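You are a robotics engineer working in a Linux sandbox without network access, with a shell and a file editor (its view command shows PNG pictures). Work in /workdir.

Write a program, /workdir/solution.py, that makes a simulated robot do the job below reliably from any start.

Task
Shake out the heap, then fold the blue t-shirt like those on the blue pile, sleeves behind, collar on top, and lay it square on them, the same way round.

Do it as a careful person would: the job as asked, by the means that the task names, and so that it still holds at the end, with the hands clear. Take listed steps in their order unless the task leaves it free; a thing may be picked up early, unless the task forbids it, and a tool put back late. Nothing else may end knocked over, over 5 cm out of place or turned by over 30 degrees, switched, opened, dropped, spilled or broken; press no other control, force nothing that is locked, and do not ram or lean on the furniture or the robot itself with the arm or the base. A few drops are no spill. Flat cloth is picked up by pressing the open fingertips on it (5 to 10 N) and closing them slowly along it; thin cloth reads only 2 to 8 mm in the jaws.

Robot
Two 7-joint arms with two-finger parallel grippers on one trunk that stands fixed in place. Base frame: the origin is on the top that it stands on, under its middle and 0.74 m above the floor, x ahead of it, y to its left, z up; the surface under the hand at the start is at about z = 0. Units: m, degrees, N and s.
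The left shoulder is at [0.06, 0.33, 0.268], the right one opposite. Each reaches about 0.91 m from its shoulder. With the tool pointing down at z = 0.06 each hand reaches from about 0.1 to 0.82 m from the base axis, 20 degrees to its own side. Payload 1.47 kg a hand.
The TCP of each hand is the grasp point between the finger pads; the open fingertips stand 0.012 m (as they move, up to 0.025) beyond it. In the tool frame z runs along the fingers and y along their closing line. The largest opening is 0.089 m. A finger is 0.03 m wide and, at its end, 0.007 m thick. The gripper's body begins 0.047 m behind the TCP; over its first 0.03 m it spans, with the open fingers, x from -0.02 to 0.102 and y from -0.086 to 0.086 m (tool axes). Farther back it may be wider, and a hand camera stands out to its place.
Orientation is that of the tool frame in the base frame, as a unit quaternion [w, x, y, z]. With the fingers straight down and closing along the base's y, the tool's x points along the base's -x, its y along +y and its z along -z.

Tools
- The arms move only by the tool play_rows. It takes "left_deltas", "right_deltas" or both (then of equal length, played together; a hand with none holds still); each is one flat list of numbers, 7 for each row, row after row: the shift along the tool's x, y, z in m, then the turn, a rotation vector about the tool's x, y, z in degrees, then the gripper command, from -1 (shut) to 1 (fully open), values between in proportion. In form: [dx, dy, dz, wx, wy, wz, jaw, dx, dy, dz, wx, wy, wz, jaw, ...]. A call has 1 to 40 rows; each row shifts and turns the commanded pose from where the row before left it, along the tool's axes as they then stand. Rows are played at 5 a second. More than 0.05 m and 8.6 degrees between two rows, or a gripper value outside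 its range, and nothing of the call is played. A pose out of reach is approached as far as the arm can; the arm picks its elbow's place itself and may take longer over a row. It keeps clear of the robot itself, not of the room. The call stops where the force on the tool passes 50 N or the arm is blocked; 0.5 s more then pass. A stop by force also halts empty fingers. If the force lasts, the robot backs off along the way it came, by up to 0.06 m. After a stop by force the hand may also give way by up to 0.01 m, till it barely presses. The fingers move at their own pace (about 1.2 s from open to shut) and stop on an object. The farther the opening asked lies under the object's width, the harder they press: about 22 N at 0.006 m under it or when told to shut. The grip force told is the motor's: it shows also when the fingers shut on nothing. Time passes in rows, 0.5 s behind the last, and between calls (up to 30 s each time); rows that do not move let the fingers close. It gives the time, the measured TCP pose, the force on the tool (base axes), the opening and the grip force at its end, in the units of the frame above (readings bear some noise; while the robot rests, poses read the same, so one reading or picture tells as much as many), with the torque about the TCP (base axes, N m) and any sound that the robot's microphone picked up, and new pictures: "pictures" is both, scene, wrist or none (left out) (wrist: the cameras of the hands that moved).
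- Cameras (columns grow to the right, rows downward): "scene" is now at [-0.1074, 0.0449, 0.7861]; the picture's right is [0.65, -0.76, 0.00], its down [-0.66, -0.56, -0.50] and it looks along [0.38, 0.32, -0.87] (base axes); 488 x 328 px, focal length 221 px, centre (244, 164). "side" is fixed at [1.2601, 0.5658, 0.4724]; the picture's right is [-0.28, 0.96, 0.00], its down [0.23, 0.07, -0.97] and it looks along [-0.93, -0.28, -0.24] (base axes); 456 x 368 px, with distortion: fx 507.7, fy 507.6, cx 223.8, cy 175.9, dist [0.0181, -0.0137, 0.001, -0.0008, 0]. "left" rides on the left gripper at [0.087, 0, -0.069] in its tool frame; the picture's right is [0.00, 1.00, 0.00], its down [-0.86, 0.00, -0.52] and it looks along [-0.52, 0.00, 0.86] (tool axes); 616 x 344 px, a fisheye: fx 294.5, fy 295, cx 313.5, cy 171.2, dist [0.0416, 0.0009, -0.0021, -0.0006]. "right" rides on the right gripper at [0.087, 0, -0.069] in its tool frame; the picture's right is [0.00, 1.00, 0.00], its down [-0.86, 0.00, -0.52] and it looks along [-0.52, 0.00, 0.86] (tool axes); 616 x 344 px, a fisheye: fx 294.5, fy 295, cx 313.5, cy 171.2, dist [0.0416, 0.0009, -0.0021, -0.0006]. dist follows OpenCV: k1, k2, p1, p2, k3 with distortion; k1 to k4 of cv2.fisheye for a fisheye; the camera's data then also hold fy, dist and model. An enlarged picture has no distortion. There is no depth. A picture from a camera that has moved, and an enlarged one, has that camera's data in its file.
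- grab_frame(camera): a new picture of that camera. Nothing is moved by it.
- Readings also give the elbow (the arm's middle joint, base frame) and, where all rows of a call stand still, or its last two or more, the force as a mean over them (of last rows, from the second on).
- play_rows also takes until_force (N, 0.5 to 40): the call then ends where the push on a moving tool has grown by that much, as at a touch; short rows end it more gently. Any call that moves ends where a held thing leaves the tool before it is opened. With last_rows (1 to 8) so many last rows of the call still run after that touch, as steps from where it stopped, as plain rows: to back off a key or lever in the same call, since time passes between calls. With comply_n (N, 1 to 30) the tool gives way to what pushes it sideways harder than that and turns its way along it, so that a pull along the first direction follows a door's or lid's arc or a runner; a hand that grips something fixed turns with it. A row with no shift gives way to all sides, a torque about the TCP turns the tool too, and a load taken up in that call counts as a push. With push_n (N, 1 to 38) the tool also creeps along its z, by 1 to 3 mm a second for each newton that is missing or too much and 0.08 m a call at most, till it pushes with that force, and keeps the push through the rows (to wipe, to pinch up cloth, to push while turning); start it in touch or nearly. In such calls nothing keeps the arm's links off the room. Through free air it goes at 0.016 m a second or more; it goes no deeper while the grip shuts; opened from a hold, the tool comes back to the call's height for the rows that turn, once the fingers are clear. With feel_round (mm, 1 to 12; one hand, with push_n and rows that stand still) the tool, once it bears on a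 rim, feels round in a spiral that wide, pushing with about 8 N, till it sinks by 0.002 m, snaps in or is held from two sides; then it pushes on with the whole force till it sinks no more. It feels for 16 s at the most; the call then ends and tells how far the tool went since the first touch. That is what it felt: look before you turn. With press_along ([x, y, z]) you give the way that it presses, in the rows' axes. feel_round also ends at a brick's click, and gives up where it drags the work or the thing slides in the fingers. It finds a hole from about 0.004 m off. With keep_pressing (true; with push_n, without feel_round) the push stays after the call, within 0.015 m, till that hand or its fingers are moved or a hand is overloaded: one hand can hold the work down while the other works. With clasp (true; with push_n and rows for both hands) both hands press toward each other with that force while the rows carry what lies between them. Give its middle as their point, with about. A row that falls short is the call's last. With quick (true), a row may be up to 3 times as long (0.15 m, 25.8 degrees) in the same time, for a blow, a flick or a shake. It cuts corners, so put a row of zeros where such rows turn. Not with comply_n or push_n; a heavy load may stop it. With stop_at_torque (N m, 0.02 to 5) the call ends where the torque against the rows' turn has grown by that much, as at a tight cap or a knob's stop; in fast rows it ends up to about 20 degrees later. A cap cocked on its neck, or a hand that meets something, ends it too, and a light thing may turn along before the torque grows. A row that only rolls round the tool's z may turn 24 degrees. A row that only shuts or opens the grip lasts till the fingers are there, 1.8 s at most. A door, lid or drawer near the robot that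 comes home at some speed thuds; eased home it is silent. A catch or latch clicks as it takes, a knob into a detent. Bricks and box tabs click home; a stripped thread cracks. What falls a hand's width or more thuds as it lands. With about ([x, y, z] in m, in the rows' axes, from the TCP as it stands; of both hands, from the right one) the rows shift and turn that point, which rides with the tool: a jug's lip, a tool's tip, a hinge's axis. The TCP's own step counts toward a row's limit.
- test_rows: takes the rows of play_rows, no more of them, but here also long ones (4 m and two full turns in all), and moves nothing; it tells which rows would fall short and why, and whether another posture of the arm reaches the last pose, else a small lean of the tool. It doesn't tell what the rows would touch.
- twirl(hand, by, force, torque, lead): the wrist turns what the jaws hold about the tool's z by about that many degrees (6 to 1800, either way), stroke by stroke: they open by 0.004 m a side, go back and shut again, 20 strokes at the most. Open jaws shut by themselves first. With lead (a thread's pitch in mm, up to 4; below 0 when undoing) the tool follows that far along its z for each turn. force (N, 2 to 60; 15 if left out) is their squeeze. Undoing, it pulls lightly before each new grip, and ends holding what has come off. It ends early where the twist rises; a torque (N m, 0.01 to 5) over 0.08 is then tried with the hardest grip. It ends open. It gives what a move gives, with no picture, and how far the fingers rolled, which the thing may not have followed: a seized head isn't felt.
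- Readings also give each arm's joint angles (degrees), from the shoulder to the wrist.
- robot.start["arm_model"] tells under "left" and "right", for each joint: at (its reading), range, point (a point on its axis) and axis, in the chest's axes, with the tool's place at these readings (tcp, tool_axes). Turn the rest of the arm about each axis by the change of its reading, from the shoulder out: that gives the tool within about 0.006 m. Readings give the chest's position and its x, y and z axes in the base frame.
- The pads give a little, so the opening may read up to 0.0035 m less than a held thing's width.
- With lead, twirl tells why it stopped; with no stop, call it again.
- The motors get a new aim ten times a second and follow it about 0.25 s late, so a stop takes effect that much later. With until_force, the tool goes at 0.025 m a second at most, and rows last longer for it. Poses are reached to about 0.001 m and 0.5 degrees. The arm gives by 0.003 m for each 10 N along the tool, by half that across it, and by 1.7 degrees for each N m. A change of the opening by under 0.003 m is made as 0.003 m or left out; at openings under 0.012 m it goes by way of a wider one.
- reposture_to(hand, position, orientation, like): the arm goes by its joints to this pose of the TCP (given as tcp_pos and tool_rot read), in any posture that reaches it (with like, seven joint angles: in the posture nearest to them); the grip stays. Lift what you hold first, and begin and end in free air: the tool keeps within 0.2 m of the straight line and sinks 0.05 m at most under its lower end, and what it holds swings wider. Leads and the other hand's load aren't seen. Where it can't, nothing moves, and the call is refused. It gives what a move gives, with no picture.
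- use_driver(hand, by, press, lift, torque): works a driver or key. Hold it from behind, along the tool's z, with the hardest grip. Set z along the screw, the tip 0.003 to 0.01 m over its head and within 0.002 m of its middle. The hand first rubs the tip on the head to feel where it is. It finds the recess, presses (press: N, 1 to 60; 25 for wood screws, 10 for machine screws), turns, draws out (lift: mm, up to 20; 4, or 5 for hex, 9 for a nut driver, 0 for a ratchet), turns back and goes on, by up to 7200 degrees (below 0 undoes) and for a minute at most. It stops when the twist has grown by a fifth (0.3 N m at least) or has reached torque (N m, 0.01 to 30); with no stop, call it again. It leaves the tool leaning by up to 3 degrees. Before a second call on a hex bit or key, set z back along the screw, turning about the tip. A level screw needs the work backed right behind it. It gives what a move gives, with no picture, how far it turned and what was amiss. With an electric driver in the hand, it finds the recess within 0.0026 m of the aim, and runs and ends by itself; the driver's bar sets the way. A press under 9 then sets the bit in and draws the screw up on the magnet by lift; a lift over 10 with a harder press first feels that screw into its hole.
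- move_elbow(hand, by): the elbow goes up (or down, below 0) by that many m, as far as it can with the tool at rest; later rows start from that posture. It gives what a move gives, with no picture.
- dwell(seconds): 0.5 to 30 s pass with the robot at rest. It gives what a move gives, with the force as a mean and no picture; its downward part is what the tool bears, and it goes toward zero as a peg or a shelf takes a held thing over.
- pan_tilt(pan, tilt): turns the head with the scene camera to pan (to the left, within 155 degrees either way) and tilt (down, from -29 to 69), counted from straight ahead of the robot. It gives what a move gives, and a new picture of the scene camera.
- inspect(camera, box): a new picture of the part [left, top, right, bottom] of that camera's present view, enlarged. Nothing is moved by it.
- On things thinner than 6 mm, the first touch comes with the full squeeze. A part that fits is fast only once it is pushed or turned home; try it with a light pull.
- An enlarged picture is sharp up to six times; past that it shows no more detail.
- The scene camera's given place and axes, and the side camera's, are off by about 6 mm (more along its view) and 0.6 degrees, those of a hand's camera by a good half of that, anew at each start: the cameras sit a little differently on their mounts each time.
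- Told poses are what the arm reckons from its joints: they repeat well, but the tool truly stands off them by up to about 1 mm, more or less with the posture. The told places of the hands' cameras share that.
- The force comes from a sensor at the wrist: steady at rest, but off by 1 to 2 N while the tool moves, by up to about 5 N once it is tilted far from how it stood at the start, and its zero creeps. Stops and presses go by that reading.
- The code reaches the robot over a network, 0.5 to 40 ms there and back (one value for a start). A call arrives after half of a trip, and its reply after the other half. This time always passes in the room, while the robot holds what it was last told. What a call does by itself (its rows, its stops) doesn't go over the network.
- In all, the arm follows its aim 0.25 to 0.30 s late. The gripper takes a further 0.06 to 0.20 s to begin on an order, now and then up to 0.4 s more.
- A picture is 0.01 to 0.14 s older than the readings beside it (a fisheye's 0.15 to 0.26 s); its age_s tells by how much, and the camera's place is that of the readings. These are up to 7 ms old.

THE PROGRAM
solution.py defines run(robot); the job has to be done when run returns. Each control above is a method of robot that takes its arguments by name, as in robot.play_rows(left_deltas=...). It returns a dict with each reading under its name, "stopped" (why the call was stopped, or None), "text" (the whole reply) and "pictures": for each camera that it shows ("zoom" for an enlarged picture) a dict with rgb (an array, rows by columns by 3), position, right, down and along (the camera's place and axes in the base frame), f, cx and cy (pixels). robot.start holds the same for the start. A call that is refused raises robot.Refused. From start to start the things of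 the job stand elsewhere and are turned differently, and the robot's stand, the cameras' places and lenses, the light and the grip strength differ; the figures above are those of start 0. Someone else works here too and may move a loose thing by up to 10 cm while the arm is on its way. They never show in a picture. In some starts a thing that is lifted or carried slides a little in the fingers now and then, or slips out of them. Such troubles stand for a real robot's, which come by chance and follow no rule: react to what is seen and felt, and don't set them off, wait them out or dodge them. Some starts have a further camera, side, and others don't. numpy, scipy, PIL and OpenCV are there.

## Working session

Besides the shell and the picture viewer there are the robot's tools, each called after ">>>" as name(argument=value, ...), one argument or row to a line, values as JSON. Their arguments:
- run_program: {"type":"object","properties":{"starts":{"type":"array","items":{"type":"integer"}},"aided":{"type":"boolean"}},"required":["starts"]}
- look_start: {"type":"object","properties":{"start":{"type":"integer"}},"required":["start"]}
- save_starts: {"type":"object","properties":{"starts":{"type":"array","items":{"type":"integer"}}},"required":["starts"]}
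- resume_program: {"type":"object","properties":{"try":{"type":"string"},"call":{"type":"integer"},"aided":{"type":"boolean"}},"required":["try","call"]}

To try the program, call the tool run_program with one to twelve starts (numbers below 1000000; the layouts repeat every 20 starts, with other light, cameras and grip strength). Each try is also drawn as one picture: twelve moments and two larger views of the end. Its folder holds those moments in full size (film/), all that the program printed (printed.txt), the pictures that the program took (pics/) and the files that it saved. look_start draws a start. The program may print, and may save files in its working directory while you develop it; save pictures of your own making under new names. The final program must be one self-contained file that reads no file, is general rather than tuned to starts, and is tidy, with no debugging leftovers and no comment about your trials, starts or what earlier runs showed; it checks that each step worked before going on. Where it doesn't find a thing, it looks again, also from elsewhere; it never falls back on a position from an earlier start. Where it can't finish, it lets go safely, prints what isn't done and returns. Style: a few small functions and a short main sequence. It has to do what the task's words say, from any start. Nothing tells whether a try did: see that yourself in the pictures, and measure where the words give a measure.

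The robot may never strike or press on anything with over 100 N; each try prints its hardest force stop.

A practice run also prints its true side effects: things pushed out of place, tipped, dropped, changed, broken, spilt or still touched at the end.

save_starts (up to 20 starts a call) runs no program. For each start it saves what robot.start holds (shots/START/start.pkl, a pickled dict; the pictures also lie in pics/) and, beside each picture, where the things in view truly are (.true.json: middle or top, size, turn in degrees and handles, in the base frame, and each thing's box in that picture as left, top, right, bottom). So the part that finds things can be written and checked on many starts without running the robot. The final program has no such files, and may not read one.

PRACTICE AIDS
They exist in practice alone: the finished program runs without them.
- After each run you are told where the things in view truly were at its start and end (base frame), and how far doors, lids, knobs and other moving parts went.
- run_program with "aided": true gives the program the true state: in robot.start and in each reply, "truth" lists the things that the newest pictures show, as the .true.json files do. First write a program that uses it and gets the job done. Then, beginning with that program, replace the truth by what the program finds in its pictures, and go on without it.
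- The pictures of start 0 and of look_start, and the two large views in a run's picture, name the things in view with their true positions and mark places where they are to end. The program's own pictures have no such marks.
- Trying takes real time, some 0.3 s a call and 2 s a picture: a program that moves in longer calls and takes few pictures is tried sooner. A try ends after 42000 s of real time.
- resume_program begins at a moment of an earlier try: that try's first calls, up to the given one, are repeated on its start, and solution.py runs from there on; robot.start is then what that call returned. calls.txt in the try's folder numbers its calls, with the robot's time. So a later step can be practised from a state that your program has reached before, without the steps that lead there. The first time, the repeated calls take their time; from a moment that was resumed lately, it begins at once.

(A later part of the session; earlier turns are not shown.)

```bash
cd /workdir && cat src/b_see.py
```

```text
# ---------------------------------------------------------------- seeing

TABLE = np.stack(np.mgrid[0:0.68:0.002, -0.5:0.8:0.002], -1)  # x and y of a level grid
WALL = np.stack(np.mgrid[-0.5:0.5:0.004, 0:0.8:0.004], -1)  # y and z of an upright grid

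# A stack's outline with its middle, turn and size; the middle of its print and the way that it reads.
Stack = namedtuple("Stack", "points centre yaw length width logo way")
# The y and z, counted from the grip, of the points of the hanging shirt and of its print as far as that shows.
Hanging = namedtuple("Hanging", "points logo")


def corrected(picture, error):
    turn = Rotation.from_rotvec(error[3:])
    return dict(picture, position=picture["position"] + error[:3],
                **{axis: turn.apply(np.array(picture[axis])) for axis in ("right", "down", "along")})


def project(picture, points):
    rays = np.asarray(points, float) - picture["position"]
    x, y, z = (rays @ picture[axis] for axis in ("right", "down", "along"))
    if picture.get("model") == "fisheye":
        radius = np.hypot(x, y) + 1e-9
        angle = np.arctan2(radius, z)
        scale = angle * np.polyval([*picture["dist"][::-1], 1], angle ** 2) / radius
    else:
        scale = 1 / np.maximum(z, 1e-6)
    return np.stack([picture["cx"] + picture["f"] * x * scale,
                     picture["cy"] + picture.get("fy", picture["f"]) * y * scale], -1)


def sample(picture, points):
    """The picture's colours at a grid of points."""
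    pixels = project(picture, points).astype(np.float32) - 0.5
    return cv2.remap(np.ascontiguousarray(picture["rgb"]), pixels[..., 0], pixels[..., 1], cv2.INTER_LINEAR)


def box_round(picture, points):
    pixels = project(picture, points)
    return [int(value) for value in (*np.maximum(pixels.min(0), 0), *np.minimum(pixels.max(0), picture["rgb"].shape[1::-1]))]


def largest(mask, within=True):
    """The piece of the mask that has most of itself within the given part."""
    labels, count = ndimage.label(mask)
    return labels == 1 + np.argmax(np.bincount(labels[mask & within], minlength=count + 2)[1:])


def is_blue(colours):
    red, _, blue = np.moveaxis(cv2.GaussianBlur(colours, (0, 0), 0.8).astype(float), -1, 0)
    return (blue - red) / (blue + red + 12) > 0.24


def is_lime(colours):
    red, green, blue = np.moveaxis(colours.astype(float), -1, 0)
    return (green > 0.95 * blue) & (green > 1.15 * red)


def cloth(blue, within=True):
    """One piece of blue cloth, with its print filled in."""
    return ndimage.binary_fill_holes(largest(ndimage.binary_opening(blue), within))


def axes(yaw):
    return np.array([heading(yaw), heading(yaw + 90)]).T


def edge(points, through, toward):
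    """Where the cloth ends on the line through a point, in the direction given."""
    ahead, across = ((points - through) @ axes(toward)).T
    on_line = abs(across) < 0.008
    confirm(on_line.any(), "the shirt does not lie as it should")
    return through + ahead[on_line].max() * heading(toward)


def farthest(points, direction):
    return points[np.argmax(points @ direction)]


def lying(rig, height=0.004, camera="scene"):
    """The points of the table, beside the pile, that the shirt covers."""
    picture = rig.picture(camera, rig.table_box if camera == "scene" else None)
    blue = is_blue(sample(picture, np.insert(TABLE, 2, height, axis=-1)))
    return TABLE[cloth(blue & (TABLE[..., 1] < rig.pile.points[:, 1].min() - 0.012))]


def look_down(rig, hand, x, y):
    rig.move(*bowed(rig, {hand: pose(hand, [x, y, 0.40], 0, (22, 0), OPENING)}), pause(1))


def search(rig):
    """The points that the shirt covers, as the head sees them or else the right hand from above."""
    points = lying(rig)
    if len(points) < 200:
        look_down(rig, "right", 0.4, -0.1)
        points = lying(rig, camera="right")
        park(rig, ["right"])
    confirm(len(points) >= 200, "the blue t-shirt is not seen on the table")
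    return points


def hanging(rig, hands):
    """See the shirt that hangs from these hands."""
    picture, grip = rig.picture(), np.mean([rig.tip(hand) for hand in hands], axis=0)
    wall = np.insert(WALL, 0, grip[0], axis=-1)
    rays = wall - picture["position"]
    behind = wall - rays * (wall[..., 2:] - 0.03) / np.minimum(rays[..., 2:], -1e-6)
    on_pile = (behind[..., :2] > rig.pile.points.min(0) - 0.03).all(-1) & (behind[..., 0] < rig.table_edge)
    colours = sample(picture, wall)
    blue = is_blue(colours)
    shirt = cloth(blue & ~on_pile, np.linalg.norm(WALL - grip[1:] + [0, 0.2], axis=-1) < 0.15)
    confirm(shirt.sum() > 100, "no shirt is seen under the hands")
    lime = is_lime(colours) & ndimage.binary_erosion(ndimage.binary_fill_holes(ndimage.binary_closing(shirt, iterations=4)), iterations=2)
    pale = ndimage.binary_erosion(shirt, iterations=3) & ~blue
    logo = lime if lime.sum() > 30 else pale & (pale.sum() > 150)
    return Hanging(WALL[shirt] - grip[1:], WALL[logo] - grip[1:])


def stack_in(picture, height):
    """The large blue rectangle on the left of the table, if the picture shows one with a print."""
    colours = sample(picture, np.insert(TABLE, 2, height, axis=-1))
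    blue = is_blue(colours)
    filled = ndimage.binary_fill_holes(blue)
    core = largest(ndimage.distance_transform_edt(filled) > 40, TABLE[..., 1] > 0.35)
    whole = largest(filled & (ndimage.distance_transform_edt(~core) < 70), core)
    lime, white = whole & is_lime(colours), whole & ~blue & (colours[..., 0] > 0.9 * colours[..., 1])
    if min(core.sum(), lime.sum(), white.sum()) < 50:
        return None
    points = TABLE[whole]
    rows = points.mean(0) + np.linspace([-0.1, 0], [0.1, 0], 11)
    middles = np.array([(edge(points, row, 90) + edge(points, row, -90)) / 2 for row in rows])
    yaw = bearing([1, np.polyfit(*middles.T, 1)[0]])
    low, high = np.percentile(points @ axes(yaw), [0, 100], axis=0)
    return Stack(points, axes(yaw) @ (low + high) / 2, yaw, *(high - low),
                 TABLE[lime | white].mean(0), bearing(TABLE[white].mean(0) - TABLE[lime].mean(0)))


def view_stack(rig, height):
    """Look down on the blue pile with the left hand, from other places if it isn't seen."""
    for x, y in (0.37, 0.52), (0.44, 0.42), (0.34, 0.62):
        look_down(rig, "left", x, y)
        stack = stack_in(rig.picture("left"), height)
        if stack:
            return stack
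    raise Miss("the blue pile with a print on top is not seen")


def seen_tip(rig, picture, hand):
    """Where the picture shows the end of the shut fingers, which lie across the view."""
    tip, along = rig.tip(hand), rig.rot(hand).apply([0, 0, 1])
    across = np.cross(along, tip - picture["position"])
    ahead, aside = np.mgrid[-0.04:0.045:0.0005, -0.05:0.05:0.0005]
    grid = tip + ahead[..., None] * along + aside[..., None] * across / np.linalg.norm(across)
    colours = sample(picture, grid)
    grey = colours.mean(-1)
    finger = largest(ndimage.binary_opening((grey < 0.65 * np.percentile(grey, 75)) & ~is_blue(colours), iterations=3))
    confirm(finger.any(), "the fingers are not seen")
    return grid[finger & (ahead > np.percentile(ahead[finger], 99.7) - 0.008)].mean(0) + 0.004 * along


def calibrate(rig, view):
    """Find how the head camera truly sits by showing it both hands' fingertips."""
    goals = {}
    for hand in HANDS:
        tip = np.array([0.44, 0.14 * SIDE[hand], 0.22])
        yaw = bearing(tip - view["position"]) - 90 * SIDE[hand]
        goals[hand] = Pose(tip, tool(yaw, 90 * heading(yaw)), 0.0)
    rig.move(goals, pause(1))
    rig.camera_error = np.zeros(6)
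    picture = rig.picture(box=box_round(view, [[x, y, 0.22] for x in (0.38, 0.5) for y in (-0.2, 0.2)]))
    tips = [rig.tip(hand) for hand in HANDS]
    seen = project(picture, [seen_tip(rig, picture, hand) for hand in HANDS])

    def misfit(error):
        angles = (project(corrected(picture, error), tips) - seen) / picture["f"]
        return np.append(angles / 0.001, error / np.repeat([0.006, 0.01], 3))
    rig.camera_error = least_squares(misfit, np.zeros(6), x_scale=0.01).x


def far_edge(picture):
    """The x at which the table's warm colour gives way to the floor's."""
    xs, ys = np.mgrid[0.45:0.67:0.001, -0.3:0.3:0.01]
    colours = sample(picture, np.stack([xs, ys, 0 * xs], -1)).astype(float)
    warmth = ndimage.gaussian_filter1d(np.median(colours[..., 0] - colours[..., 2], axis=1), 3, order=1)
    return xs[np.argmin(warmth), 0]


def get_ready(rig):
    rest_posture(rig)
    view = rig.call("pan_tilt", pan=0, tilt=44)["pictures"]["scene"]
    rig.table_box = box_round(view, [[x, y, 0] for x in (0.12, 0.68) for y in (-0.44, 0.44)])
    calibrate(rig, view)
    rig.move({hand: parked(hand)._replace(width=OPENING) for hand in HANDS}, step=0.1)
    rig.table_edge = far_edge(rig.picture(box=rig.table_box))
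    rig.pile = view_stack(rig, PILE_HEIGHT)
    park(rig, ["left"])
```

```bash
cd /workdir && cat src/c_unfold.py src/d_fold.py
```

```text
# ---------------------------------------------------------------- shaking out

def tip_grip(hand, points, toward):
    """A grip just inside the tip of the cloth that points that way."""
    confirm(len(points) > 200, "no tip of the shirt lies on the table")
    tip = farthest(points, heading(toward))
    inward = bearing(points[np.linalg.norm(points - tip, axis=1) < 0.05].mean(0) - tip)
    easy = bearing(tip - SHOULDER[hand][:2]) - 10 * SIDE[hand]
    return pose(hand, [*(tip + 0.018 * heading(inward)), 0], easy + (inward - easy + 90) % 180 - 90, width=0.055)


def take_tips(rig, **towards):
    """Each hand that is named takes the tip that points its way."""
    def find(attempt):
        points = lying(rig)
        grips = {hand: tip_grip(hand, points, toward) for hand, toward in towards.items()}
        left, right = (grips[hand].tip if hand in grips else rig.tip(hand) for hand in HANDS)
        confirm(np.linalg.norm(left - right) > 0.2, "the hands would come too near each other")
        return grips
    take(rig, find)


def take_any(rig):
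    """Get the shirt into one hand, from the table or from where it was laid on the pile, and tell which hand."""
    def find(attempt):
        if rig.laid_on_pile:
            spot = rig.pile.centre + (0.12 - 0.06 * attempt) * heading(rig.pile.yaw)
            return {"left": pose("left", [*spot, PILE_HEIGHT + 0.02], 0, width=0.06)}
        points, toward = search(rig), (205, 250, 160)[attempt]
        points = points[points[:, 0] > 0.225]
        hand = "left" if len(points) and farthest(points, heading(toward))[1] > 0.24 else "right"
        return {hand: tip_grip(hand, points, toward)}

    holding = [hand for hand in HANDS if rig.holds(hand)]
    if not holding:
        clear(rig)
        holding = list(take(rig, find))
    rig.laid_on_pile = False
    return holding[0]


def lift_off(rig):
    """A leg that raises each hand that is down at the table."""
    return shifted(rig, [hand for hand in HANDS if rig.tip(hand)[2] < 0.15], [0, 0, 0.1])


def dangle(rig, hand):
    """Shake the shirt in this hand alone and tell how long it then hangs."""
    other = OTHER[hand]
    if rig.asked[other] == 0:
        rig.move(jaws([other], 0.06), step=0.04)
    carry(rig, [hand], lift_off(rig), {hand: aloft(hand, 0.375, 0, max(0.42, rig.tip(hand)[2])), other: parked(other)},
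          {hand: aloft(hand, 0.39, -0.1 * SIDE[hand], 0.835)})
    rest_posture(rig, [other])
    shake(rig, [hand], 2)
    return -hanging(rig, [hand]).points[:, 1].min()


def pass_to_lowest(rig, hand, length):
    """Drag the lowest tip sideways along the table and take it with the other hand."""
    path = (0.35, -0.22, length + 0.02), (0.38, 0.02, length - 0.06), (0.40, 0.31, length - 0.19), (0.40, 0.28, length - 0.32)
    carry(rig, [hand], *[{hand: aloft(hand, x, y * SIDE[hand], max(z, 0.07))} for x, y, z in path], step=0.065)
    take_tips(rig, **{OTHER[hand]: -90 * SIDE[hand]})


def spread(rig):
    """Draw the shirt taut between the hands, shake it and see how it hangs."""
    span = rig.span()
    carry(rig, HANDS, lift_off(rig), abreast(0.42, span - 0.02, 0.76))
    carry(rig, HANDS, abreast(0.42, min(span + 0.37, 0.86), 0.76), step=0.005, until_force=3)
    carry(rig, HANDS, abreast(0.42, 0.93 * rig.span(), 0.76))
    shake(rig, HANDS, 1)
    return hanging(rig, HANDS)


def level(hand, x, y, z, yaw=-45):
    """A pose for trailing cloth, leant so that the wrist keeps neither too near the shoulder nor too far from it."""
    lean = np.interp(x, [0.24, 0.46, 0.67], [-25, 0, 25]) + np.interp(z, [0.4, 0.75], [0, 60])
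    return pose(hand, [x, y, z], yaw * SIDE[hand], (lean, 0))


def trail(rig, span, depth, slack, rest, excess, tilt=0.0):
    """Draw the shirt up over the table's far edge, so that it trails flat, till excess() finds none of it too far out."""
    def at(x, z, span=span):
        return {hand: level(hand, x, SIDE[hand] * span / 2, z + SIDE[hand] * tilt) for hand in HANDS}
    beyond, height = rig.table_edge + 0.07, depth - slack
    pull = [at(0.24 + (beyond - 0.24) * part, height + 0.08 * part) for part in 1 - np.sin(np.linspace(0, np.pi / 2, 13))]
    carry(rig, HANDS, at(beyond, depth + 0.04) | pause(6), *pull, step=0.06)
    for _ in range(7):
        carry(rig, HANDS, at(0.24, height), pause(1), at(0.24, rest, min(span, 0.46)), step=0.06)
        points = lying(rig)
        if excess(points) < 0:
            return points
        height += 0.025 + 0.35 * excess(points)
    raise Miss("the shirt still hangs over the table's edge")


def hand_at_top(seen):
    """The hand nearer to the collar: the print lies its way, and so does the bulk of the cloth over the lowest tip."""
    lowest = farthest(seen.points, [0, -1])
    bulk = seen.points[abs(seen.points[:, 1] - lowest[1] - 0.18) < 0.04, 0]
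    way = np.median(seen.logo[:, 0]) if len(seen.logo) else np.sum(2 * bulk - lowest[0])
    return "left" if way > 0 else "right"


def swap_to_lowest(rig, seen):
    """Trail the lowest tip outward along the table and change one grip to it.

    Each such change turns the shirt's other face to the robot. If the print shows, the hand at the hem changes, so
    that the shirt hangs by its top with its back to the robot. If not, the hand at the top changes first.
    """
    span, (y, z) = rig.span(), farthest(seen.points, [0, -1])
    hand = OTHER[hand_at_top(seen)] if len(seen.logo) else hand_at_top(seen)
    path = [abreast(x, span, max(height - z, 0.08)) for x, height in ((0.25, 0.02), (0.40, -0.06), (0.53, -0.2))]
    carry(rig, HANDS, *path, abreast(0.49, min(span, 0.52), 0.06), step=0.06)
    let_go(rig, [hand])
    other = OTHER[hand]
    carry(rig, [other], {hand: parked(hand), other: aloft(other, 0.54, 0.32 * SIDE[other], 0.13)})
    rest_posture(rig, [hand])
    take_tips(rig, **{hand: 180 - 15 * np.sign(y)})


def lower_corners(seen):
    return [farthest(seen.points, [0.6 * SIDE[hand], -1]) for hand in HANDS]


def swap_to_corners(rig, seen):
    """Change both grips to the lower corners."""
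    left, right = lower_corners(seen)
    tilt = 0.55 * (right[1] - left[1])
    trail(rig, rig.span(), depth=-seen.points[:, 1].min() - abs(tilt), slack=0.17, rest=0.05, tilt=tilt,
          excess=lambda points: points[:, 0].max() + 0.015 - rig.table_edge)
    let_go(rig, HANDS)
    park(rig)
    take_tips(rig, left=35, right=-35)


def hangs_by_top(seen):
    """Whether the shirt ends below in a straight hem with square corners, and shows no print."""
    left, right = lower_corners(seen)
    width = np.linalg.norm(left - right)
    along, up = ((seen.points - right) @ axes(bearing(left - right))).T
    inside = (abs(up - 0.1) < 0.1) & (abs(along - width / 2) < width / 2)
    cells = 0.2 * width / 0.004 ** 2
    return 0.345 < width < 0.47 and (up < 0.2).sum() + cells - 2 * inside.sum() < 0.27 * cells and not len(seen.logo)


def hangs_by_hem(seen, drop, slant):
    """Whether the print hangs in the middle, at least so far under the hands and level within so many degrees."""
    if len(seen.logo) < 100:
        return False
    (y, z), spreads = np.median(seen.logo, axis=0), np.cov(seen.logo.T)
    return abs(y) < 0.06 and z < -drop and abs(bearing([spreads[0, 0] - spreads[1, 1], 2 * spreads[0, 1]])) < 2 * slant


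def shake_out(rig):
    """Shake the shirt and pass it from tip to tip until it hangs open by its hem, facing the robot."""
    hand = take_any(rig)
    for _ in range(3):
        length = dangle(rig, hand)
        pass_to_lowest(rig, hand, length)
        hand = OTHER[hand]
        if length > 0.62:
            break
    for _ in range(8):
        seen = spread(rig)
        if hangs_by_hem(seen, drop=0.448, slant=9) and rig.span() > 0.39:
            return seen
        swap = swap_to_corners if hangs_by_top(seen) or hangs_by_hem(seen, drop=0.36, slant=18) else swap_to_lowest
        swap(rig, seen)
    raise Miss("the shirt does not hang open by its hem")


# ---------------------------------------------------------------- folding

def collar(points):
    """The point between the collar's two tips, at the far end of the shirt."""
    ys = points[points[:, 0] > points[:, 0].max() - 0.06, 1].mean() + np.arange(-0.11, 0.111, 0.002)
    outline = np.array([points[abs(points[:, 1] - y) < 0.003, 0].max(initial=0) for y in ys])
    tips = np.minimum(outline[:-70], outline[70:])
    best = np.argmax(ndimage.gaussian_filter1d(tips, 1.5))
    return np.array([(outline[best] + outline[best + 70]) / 2, ys[best + 35]])


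def shoulders(points):
    """A point of the left shoulder's outline and its like on the right."""
    middle = collar(points)
    return np.array([edge(points, middle + [0, 0.15 * SIDE[hand]], 0) for hand in HANDS])


def ends_of(points):
    """The middle of the fold and the middle of the collar."""
    inside = edge(points, points.mean(0), 180) + [0.04, 0]
    fold = edge(points, (edge(points, inside, 90) + edge(points, inside, -90)) / 2, 180)
    return fold, collar(points)


def halve(rig, seen):
    """Lay the shirt face down from its hem, collar far, and carry the hem back over it to make the pile's length."""
    def hem(ahead, z, rows):
        spots = {hand: fold + axes(yaw) @ [ahead, 0.515 * span * SIDE[hand]] for hand in HANDS}
        return {hand: level(hand, *spot, z, yaw=45) for hand, spot in spots.items()} | pause(rows)
    span = rig.span()
    points = trail(rig, 0.95 * span, depth=-seen.points[:, 1].min(), slack=0.235, rest=0.29,
                   excess=lambda points: shoulders(points)[:, 0].mean() + 0.028 - rig.table_edge)
    yaw = bearing(np.subtract(*shoulders(points))) - 90
    confirm(abs(yaw) < 12, "the shirt lies askew")
    fold = collar(points) - (rig.pile.length + 0.005) * heading(yaw)
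    carry(rig, HANDS, hem(0, 0.25, 1), hem(0.12, 0.15, 4), hem(0.235, 0.025, 5))
    more = 2 * (fold - edge(lying(rig), fold, yaw + 180)) @ heading(yaw)
    carry(rig, HANDS, hem(0.235 + np.clip(more, 0, 0.09), 0.012, 3))
    let_go(rig, HANDS, 0.045)
    park(rig)


def fold_side(rig, hand, fold, top):
    """Fold this hand's side of the shirt, with its sleeve, on to the back."""
    side, yaw = SIDE[hand], bearing(top - fold)
    ahead, out = heading(yaw), heading(yaw + 90 * side)
    apart = {hand: 12, OTHER[hand]: -10}

    def find(attempt):
        points = lying(rig)
        rows = {hand: edge(points, fold + 0.19 * out, yaw + 180) + 0.03 * ahead, OTHER[hand]: top - 0.155 * ahead}
        inset, width = 0.012 + 0.012 * attempt, 0.04 + 0.01 * attempt
        return {each: pose(each, [*(edge(points, row, bearing(out)) - inset * out), 0], yaw, (apart[each], 0), width)
                for each, row in rows.items()}

    def over(each, angle):
        spot, part = grips[each].tip[:2], (1 - np.cos(angle)) / 2
        arm = (spot - top) @ out - rig.pile.width / 2 - 0.007
        spot = spot + part * (0.012 * (each == hand) * ahead - 2 * arm * out)
        return pose(each, [*spot, 0.024 * part + 0.6 * arm * np.sin(angle)], yaw, (apart[each], 25 * side * part))
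    grips = take(rig, find)
    carry(rig, HANDS, *[{each: over(each, angle) for each in HANDS} for angle in np.linspace(0, np.pi, 10)[1:]], step=0.04)
    let_go(rig, HANDS, 0.04)
    park(rig)


def fold_sides(rig):
    fold, top = ends_of(lying(rig))
    confirm(abs(top[0] - fold[0] - rig.pile.length - 0.01) < 0.035, "the doubled shirt is not as long as the pile")
    for hand in "right", "left":
        fold_side(rig, hand, fold, top)


# ---------------------------------------------------------------- stacking

INSET = [0.035]


def take_packet(rig):
    """Take the folded shirt by its fold, through the flaps; tell its length and each hand's offset from its middle."""
    def find(attempt):
        points = lying(rig, 0.01)
        fold, top = ends_of(points)
        sides = {hand: edge(points, fold + [0.04, 0], 90 * SIDE[hand]) for hand in HANDS}
        confirm(abs(sides["left"][1] - sides["right"][1] - rig.pile.width) < 0.035, "the folded shirt is not as wide as the pile")
        packet.update(length=top[0] - fold[0], middle=fold[1])
        return {hand: pose(hand, [*(edge(points, side - [0, INSET[0] * SIDE[hand]], 180) + [0.019, 0]), 0.008],
                           90 - 8 * SIDE[hand], (14, 0), 0.052) for hand, side in sides.items()}
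    packet = {}
    take(rig, find)
    return packet["length"], {hand: rig.tip(hand)[1] - packet["middle"] for hand in HANDS}


def lay_on_pile(rig):
    """Turn the folded shirt face up on to the pile: the collar lands first, the fold is carried on over it."""
    pile = rig.pile = view_stack(rig, PILE_HEIGHT)
    park(rig, ["left"])
    length, offsets = take_packet(rig)

    def at(short, z, rows, centre=pile.centre):
        """The fold so far short of its place; the hands lean as they must to reach and to keep clear of each other."""
        leans = {"left": (np.interp(short, [0, 0.14], [-35, 0]), np.interp(short, [0.14, 0.33], [0, 8])),
                 "right": (np.interp(short, [0.06, 0.33], [0, -18]), np.interp(z, [0.13, 0.4], [40, 22]))}
        spots = {hand: centre + axes(pile.yaw) @ [length / 2 - 0.04 - short, offsets[hand] - 0.009 + 0.008 * SIDE[hand]] for hand in HANDS}
        return {hand: pose(hand, [*spots[hand], z], pile.yaw + 90, leans[hand]) for hand in HANDS} | pause(rows)
    carry(rig, HANDS, shifted(rig, HANDS, [0.02, 0, 0.08]), at(0.12, length + 0.05, 7, centre=[pile.centre[0], 0]), pause(2))
    carry(rig, HANDS, at(0.14, length + 0.09, 10), at(0.33, length + 0.075, 6), pause(1))
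    carry(rig, HANDS, at(0.34, length + 0.025, 2), at(0.19, 0.27, 5), at(0.06, 0.13, 5), at(0, PILE_HEIGHT + 0.04, 4))
    rig.laid_on_pile = True
    let_go(rig, HANDS, 0.035)
    rig.move({"right": pose("right", [0.5, 0.05, 0.3], 60, (0, 20)), "left": pose("left", [0.45, 0.55, 0.25], 45)})
    park(rig)


def lies_well(rig):
    """Whether the shirt lies on the pile, within its edges and reading the same way."""
    clear(rig)
    try:
        pile, now = rig.pile, view_stack(rig, PILE_HEIGHT + 0.022)
    except Miss:
        return False
    finally:
        park(rig, ["left"])
    beyond = abs((now.points - pile.centre) @ axes(pile.yaw)).max(0) - [pile.length / 2, pile.width / 2]
    return beyond.max() < 0.03 and np.linalg.norm(now.logo - pile.logo) < 0.05 and heading(now.way) @ heading(pile.way) > 0.9


def fold_and_stack(rig):
    if rig.pile is None:
        get_ready(rig)
    if rig.laid_on_pile and lies_well(rig):
        return
    halve(rig, shake_out(rig))
    fold_sides(rig)
    lay_on_pile(rig)
    confirm(lies_well(rig), "the shirt does not lie like those on the pile")


def give_up(rig):
    """Set down on the table whatever is held, and take the hands away."""
    holding = [hand for hand in HANDS if rig.holds(hand)]
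    if holding:
        rig.move(*[{hand: aloft(hand, 0.38, 0.1 * SIDE[hand], z) for hand in holding} for z in (0.6, 0.1)])
    clear(rig)


def run(robot):
    rig = Rig(robot)
    for _ in range(6):
        try:
            return fold_and_stack(rig)
        except Miss as miss:
            print(f"Not done yet: {miss}.")
    try:
        give_up(rig)
    except Miss as miss:
        print(f"The hands are not clear: {miss}.")
    print("The blue t-shirt does not lie neatly folded on the blue pile.")
```

```bash
cd /workdir && cat src/y_var.py src/x_scan.py src/z_dbg.py src/build.sh dev/ed.py; ls dev runs
```

```text
TRACE = "dangle spread take_packet trail swap_to_lowest swap_to_corners ends_of lies_well get_ready pinch halve fold_sides far_edge"
CAP = 205
class Done(Exception): pass
_dangle, _check, _confirm, _get_ready, _swap, _lay, _carry = dangle, lies_well, confirm, get_ready, swap_to_lowest, lay_on_pile, carry
def get_ready(rig):
    v = int(rig.robot.start["left_tcp_pos"][0] * 1e4 + 0.5) % 2
    INSET[0] = (0.035, 0.024)[v]; log("VARIANT", v); _get_ready(rig); log("PILE", *rig.pile[1:], rig.camera_error)
def dangle(rig, hand):
    if rig.now["time"] > CAP - 90: raise Done
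    return _dangle(rig, hand)
def swap_to_lowest(rig, seen):
    if rig.now["time"] > CAP - 45: raise Done
    return _swap(rig, seen)
def confirm(fact, otherwise):
    if not fact:
        who = sys._getframe(2).f_code.co_name if sys._getframe(1).f_code.co_name in ("carry", "find", "edge") else sys._getframe(1).f_code.co_name
        log("MISS", sys._getframe(1).f_code.co_name, who, otherwise, _S["rig"].now["time"], _S["rig"].width("left"), _S["rig"].width("right"))
        if " as the pile" in otherwise: return
    _confirm(fact, otherwise)
def packet(rig):
    rig.picture("scene", [130, 40, 360, 260] if rig.tip("left")[1] < 0.3 else [20, 60, 240, 300])
    if "side" in rig.robot.start["pictures"]: rig.picture("side")
def carry(rig, hands, *legs, **options):
    _carry(rig, hands, *legs, **options)
    if sys._getframe(1).f_code.co_name == "lay_on_pile" and rig.tip("left")[2] > 0.3: packet(rig)
def lay_on_pile(rig):
    _lay(rig)
def on_pile(rig, ahead, aside, z, rows=1):
    spot = rig.pile.centre + axes(rig.pile.yaw) @ [ahead, aside]
    return {"left": pose("left", [*spot, PILE_HEIGHT + z], rig.pile.yaw, width=0.05)} | pause(rows)
def lies_well(rig):
    scan(rig, "left", *rig.pile.centre)
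    end = rig.pile.length / 2
    rig.move(on_pile(rig, end - 0.04, 0, 0.08), on_pile(rig, end - 0.04, 0, 0.014, 4), pause(1)); log("TUG", rig.now["left_force"])
    rig.move(on_pile(rig, end - 0.02, 0, 0.014, 3), pause(1), on_pile(rig, end - 0.02, 0, 0.09, 2))
    scan(rig, "left", *rig.pile.centre)
    legs = []
    for a, b in (0.12, 0.09), (0.065, 0.08), (0.01, 0.08), (0.01, -0.08), (0.065, -0.08), (0.12, -0.09):
        legs += [on_pile(rig, a, b, 0.075, 2), pause(1), on_pile(rig, a, b, 0.02, 2), pause(1), on_pile(rig, a, b, 0.075), pause(1)]
    rig.move(*legs)
    scan(rig, "left", *rig.pile.centre); park(rig, ["left"]); log("CHECK", bool(_check(rig))); raise Done

def scan(rig, hand, x, y, z=0.04):
    for dy in (-0.02, 0.1) if hand == "left" else (-0.06, 0.06):
        rig.move(*bowed(rig, {hand: pose(hand, [x + (0.01 if hand == "left" else -0.03), y + dy, 0.33], 0, (22, 0), OPENING)}), pause(2))
        rot = rig.rot(hand); cam = rig.now[hand + "_tcp_pos"] + rot.apply([0.087, 0, -0.069])
        view = dict(position=cam, right=rot.apply([0, 1, 0]), down=rot.apply([-0.857, 0, -0.515]), along=rot.apply([-0.515, 0, 0.857]),
                    model="fisheye", dist=[0.04, 0, 0, 0], f=295, cx=308, cy=172, rgb=np.zeros((344, 616, 3)))
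        rig.picture(hand, box_round(view, [[x + a, y + b, z] for a in (-0.23, 0, 0.23) for b in (-0.19, 0, 0.19)]))
    log("TOP", str(_S["truth"].get("blue t-shirt"))[23:190])

import sys, time, pickle
_LOG = open("log.txt", "w"); _T0 = time.time(); _S = dict(k=0, truth={}, rig=None)
def _f(v):
    if isinstance(v, (float, np.floating)): return f"{v:.3f}"
    if isinstance(v, np.ndarray): return str(np.round(v.astype(float), 3).tolist()).replace(" ", "") if v.size <= 6 else None
    if isinstance(v, (bool, int, str, np.integer, np.bool_)): return str(v)[:140]
    if isinstance(v, dict): parts = [_f(x) for x in v.values()]
    elif isinstance(v, (tuple, list)): parts = [_f(x) for x in v]
    else: return None
    return None if None in parts or not 0 < len(parts) < 9 else "(" + ",".join(parts) + ")"
def log(*a): print(*[_f(v) or "_" for v in a], file=_LOG, flush=True)
_call, _picture, _move = Rig.call, Rig.picture, Rig.move
def call(self, name, **k):
    _S["rig"] = self; reply = _call(self, name, **k)
    if name == "reposture_to": log("  reposture", k["hand"], self.now["time"])
    for t in reply.get("truth") or []:
        if t["name"] != "folded blue t-shirt" or t["centre"][2] > 0.02: _S["truth"][t["name"]] = t
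    return reply
def picture(self, camera="scene", box=None):
    pic = _picture(self, camera, box); _S["k"] += 1; f = sys._getframe(1); names = []
    while f and len(names) < 2:
        if not f.f_code.co_name.startswith(("<", "_")): names.append(f.f_code.co_name)
        f = f.f_back
    tag = names[1] if names[0] in ("lying", "hanging") else names[0]
    pickle.dump(dict(pic=pic, truth=_S["truth"], last={k: v for k, v in self.now.items() if k not in ("pictures", "text")}), open(f"s{_S['k']:03d}_{tag}.pkl", "wb"))
    t = _S["truth"].get("blue t-shirt")
    print(f"  snap {_S['k']} {tag} t={self.now['time']}", *(["neck", t["neck"], "top", t["top_z"]] if t else []), file=_LOG, flush=True)
    return pic
def move(self, *legs, **k):
    t0 = self.now["time"]; tr = self.track(legs, k.get("step", 0.08), k.get("turn", 18) if k.get("step", 0.08) > 0.045 else 8); who = sys._getframe(1).f_code.co_name
    try: _move(self, *legs, **k)
    except Miss as e:
        print("  TEXT", self.now.get("text", "")[:300].replace("\n", " "), file=_LOG)
        log("  STOP", who, str(e), *[x for h in tr for x in (h, self.tip(h), str(np.round(self.now[h + "_joint angles"]).astype(int).tolist()))]); raise
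    n = len(next(iter(tr.values()))); dt = self.now["time"] - t0
    if "until_force" not in k and "push_n" not in k:
        for h, t in tr.items():
            e = np.linalg.norm(t[-1].tip - self.tip(h))
            if e > 0.008: log("  short", who, h, e, t[-1].tip, str(np.round(self.now[h + "_joint angles"]).astype(int).tolist()))
    if who == "pinch": log("  force", *[x for h in tr for x in (self.tip(h)[2], float(self.now[h + "_force"][2]))])
    if dt > n * 0.2 + 2.0: log("  slow", who, n, "rows", dt)
    for h in tr:
        if abs(self.now[h + "_joint angles"][2]) > 100: log("  flipped", who, h, str(np.round(self.now[h + "_joint angles"]).astype(int).tolist()))
Rig.call, Rig.picture, Rig.move = call, picture, move
TRACE = globals().get("TRACE", "")
def _profile(frame, event, arg):
    if event == "return" and frame.f_globals is globals() and frame.f_code.co_name in TRACE.split():
        rig = _S["rig"]; items = [f"{k}={_f(v)}" for k, v in frame.f_locals.items() if _f(v)]
        print(f"{frame.f_code.co_name} t={rig.now['time']} w={rig.width('left')},{rig.width('right')} ->{_f(arg)}", *items, file=_LOG, flush=True)
_run = run
def run(robot):
    sys.setprofile(_profile)
    try: _run(robot)
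    except (Miss, Done) as e: log("ABORT", str(e), _S["rig"].now["time"])
    finally: sys.setprofile(None); log("wall", time.time() - _T0)
#!/bin/bash
# build.sh [final | experiment file]
cd /workdir/src
if [ "$1" = final ]; then cat a_rig.py b_see.py c_unfold.py d_fold.py > ../solution.py
else cat a_rig.py b_see.py c_unfold.py d_fold.py x_scan.py ${1:-y_var.py} z_dbg.py > ../solution.py; fi
def sub(f,a,b):
    s=open(f).read(); assert s.count(a)==1,(f,a,s.count(a)); open(f,'w').write(s.replace(a,b))
def between(f,a,b,new):
    s=open(f).read(); i=s.index(a); j=s.index(b,i); open(f,'w').write(s[:i]+new+s[j:])
A,B,C,D=('/workdir/src/%s.py'%n for n in('a_rig','b_see','c_unfold','d_fold'))
dev:
e1.py
e10.py
e11.py
e2.py
e3.py
e4.py
e6.py
e7.py
e8.py
e9.py
ed.py
fold.py
half.py
hmap.py
kin.py
lib0.py
lib1.py
mock.py
mont.py
orth.py
orth2.py
packet.py
sheet.py
story.py
summ.py
t10.py
t11.py
t12.py
t13.py
t14.py
t15.py
t16.py
t17.py
t18.py
t19.py
t20.py
t21.py
t22.py
t23.py
t24.py
t25.py
t26.py
t7.py
t8.py
t9.py
unf.py
vis.py
walls.py

runs:
002_start0
003_start0
004_start20
004_start21
004_start22
004_start23
004_start24
004_start25
004_start26
004_start27
004_start28
004_start29
004_start30
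004_start31
005_start0
005_start1
005_start10
005_start11
005_start2
005_start3
005_start4
005_start5
005_start6
005_start7
005_start8
005_start9
007_start0
007_start1
007_start10
007_start12
007_start2
007_start20
007_start21
007_start3
007_start30
007_start32
007_start5
007_start7
008_start0
009_start1
010_start0
011_start0
012_start1
013_start0
014_start0
015_start0
016_start0
017_start0
018_start0
018_start1
018_start12
018_start16
018_start19
018_start2
018_start21
018_start3
018_start30
018_start5
018_start7
018_start8
019_start40
019_start41
019_start42
019_start43
019_start44
019_start45
019_start46
019_start47
019_start48
019_start49
019_start50
019_start52
020_start62
020_start63
020_start64
020_start65
020_start67
020_start68
020_start69
020_start70
020_start72
020_start73
020_start76
020_start79
021_start0
022_start80
022_start81
022_start82
022_start83
022_start84
022_start86
022_start87
022_start88
022_start91
022_start94
022_start95
022_start97
023_start100
023_start101
023_start102
023_start103
023_start104
023_start105
023_start106
023_start107
023_start108
023_start109
023_start110
023_start115
```

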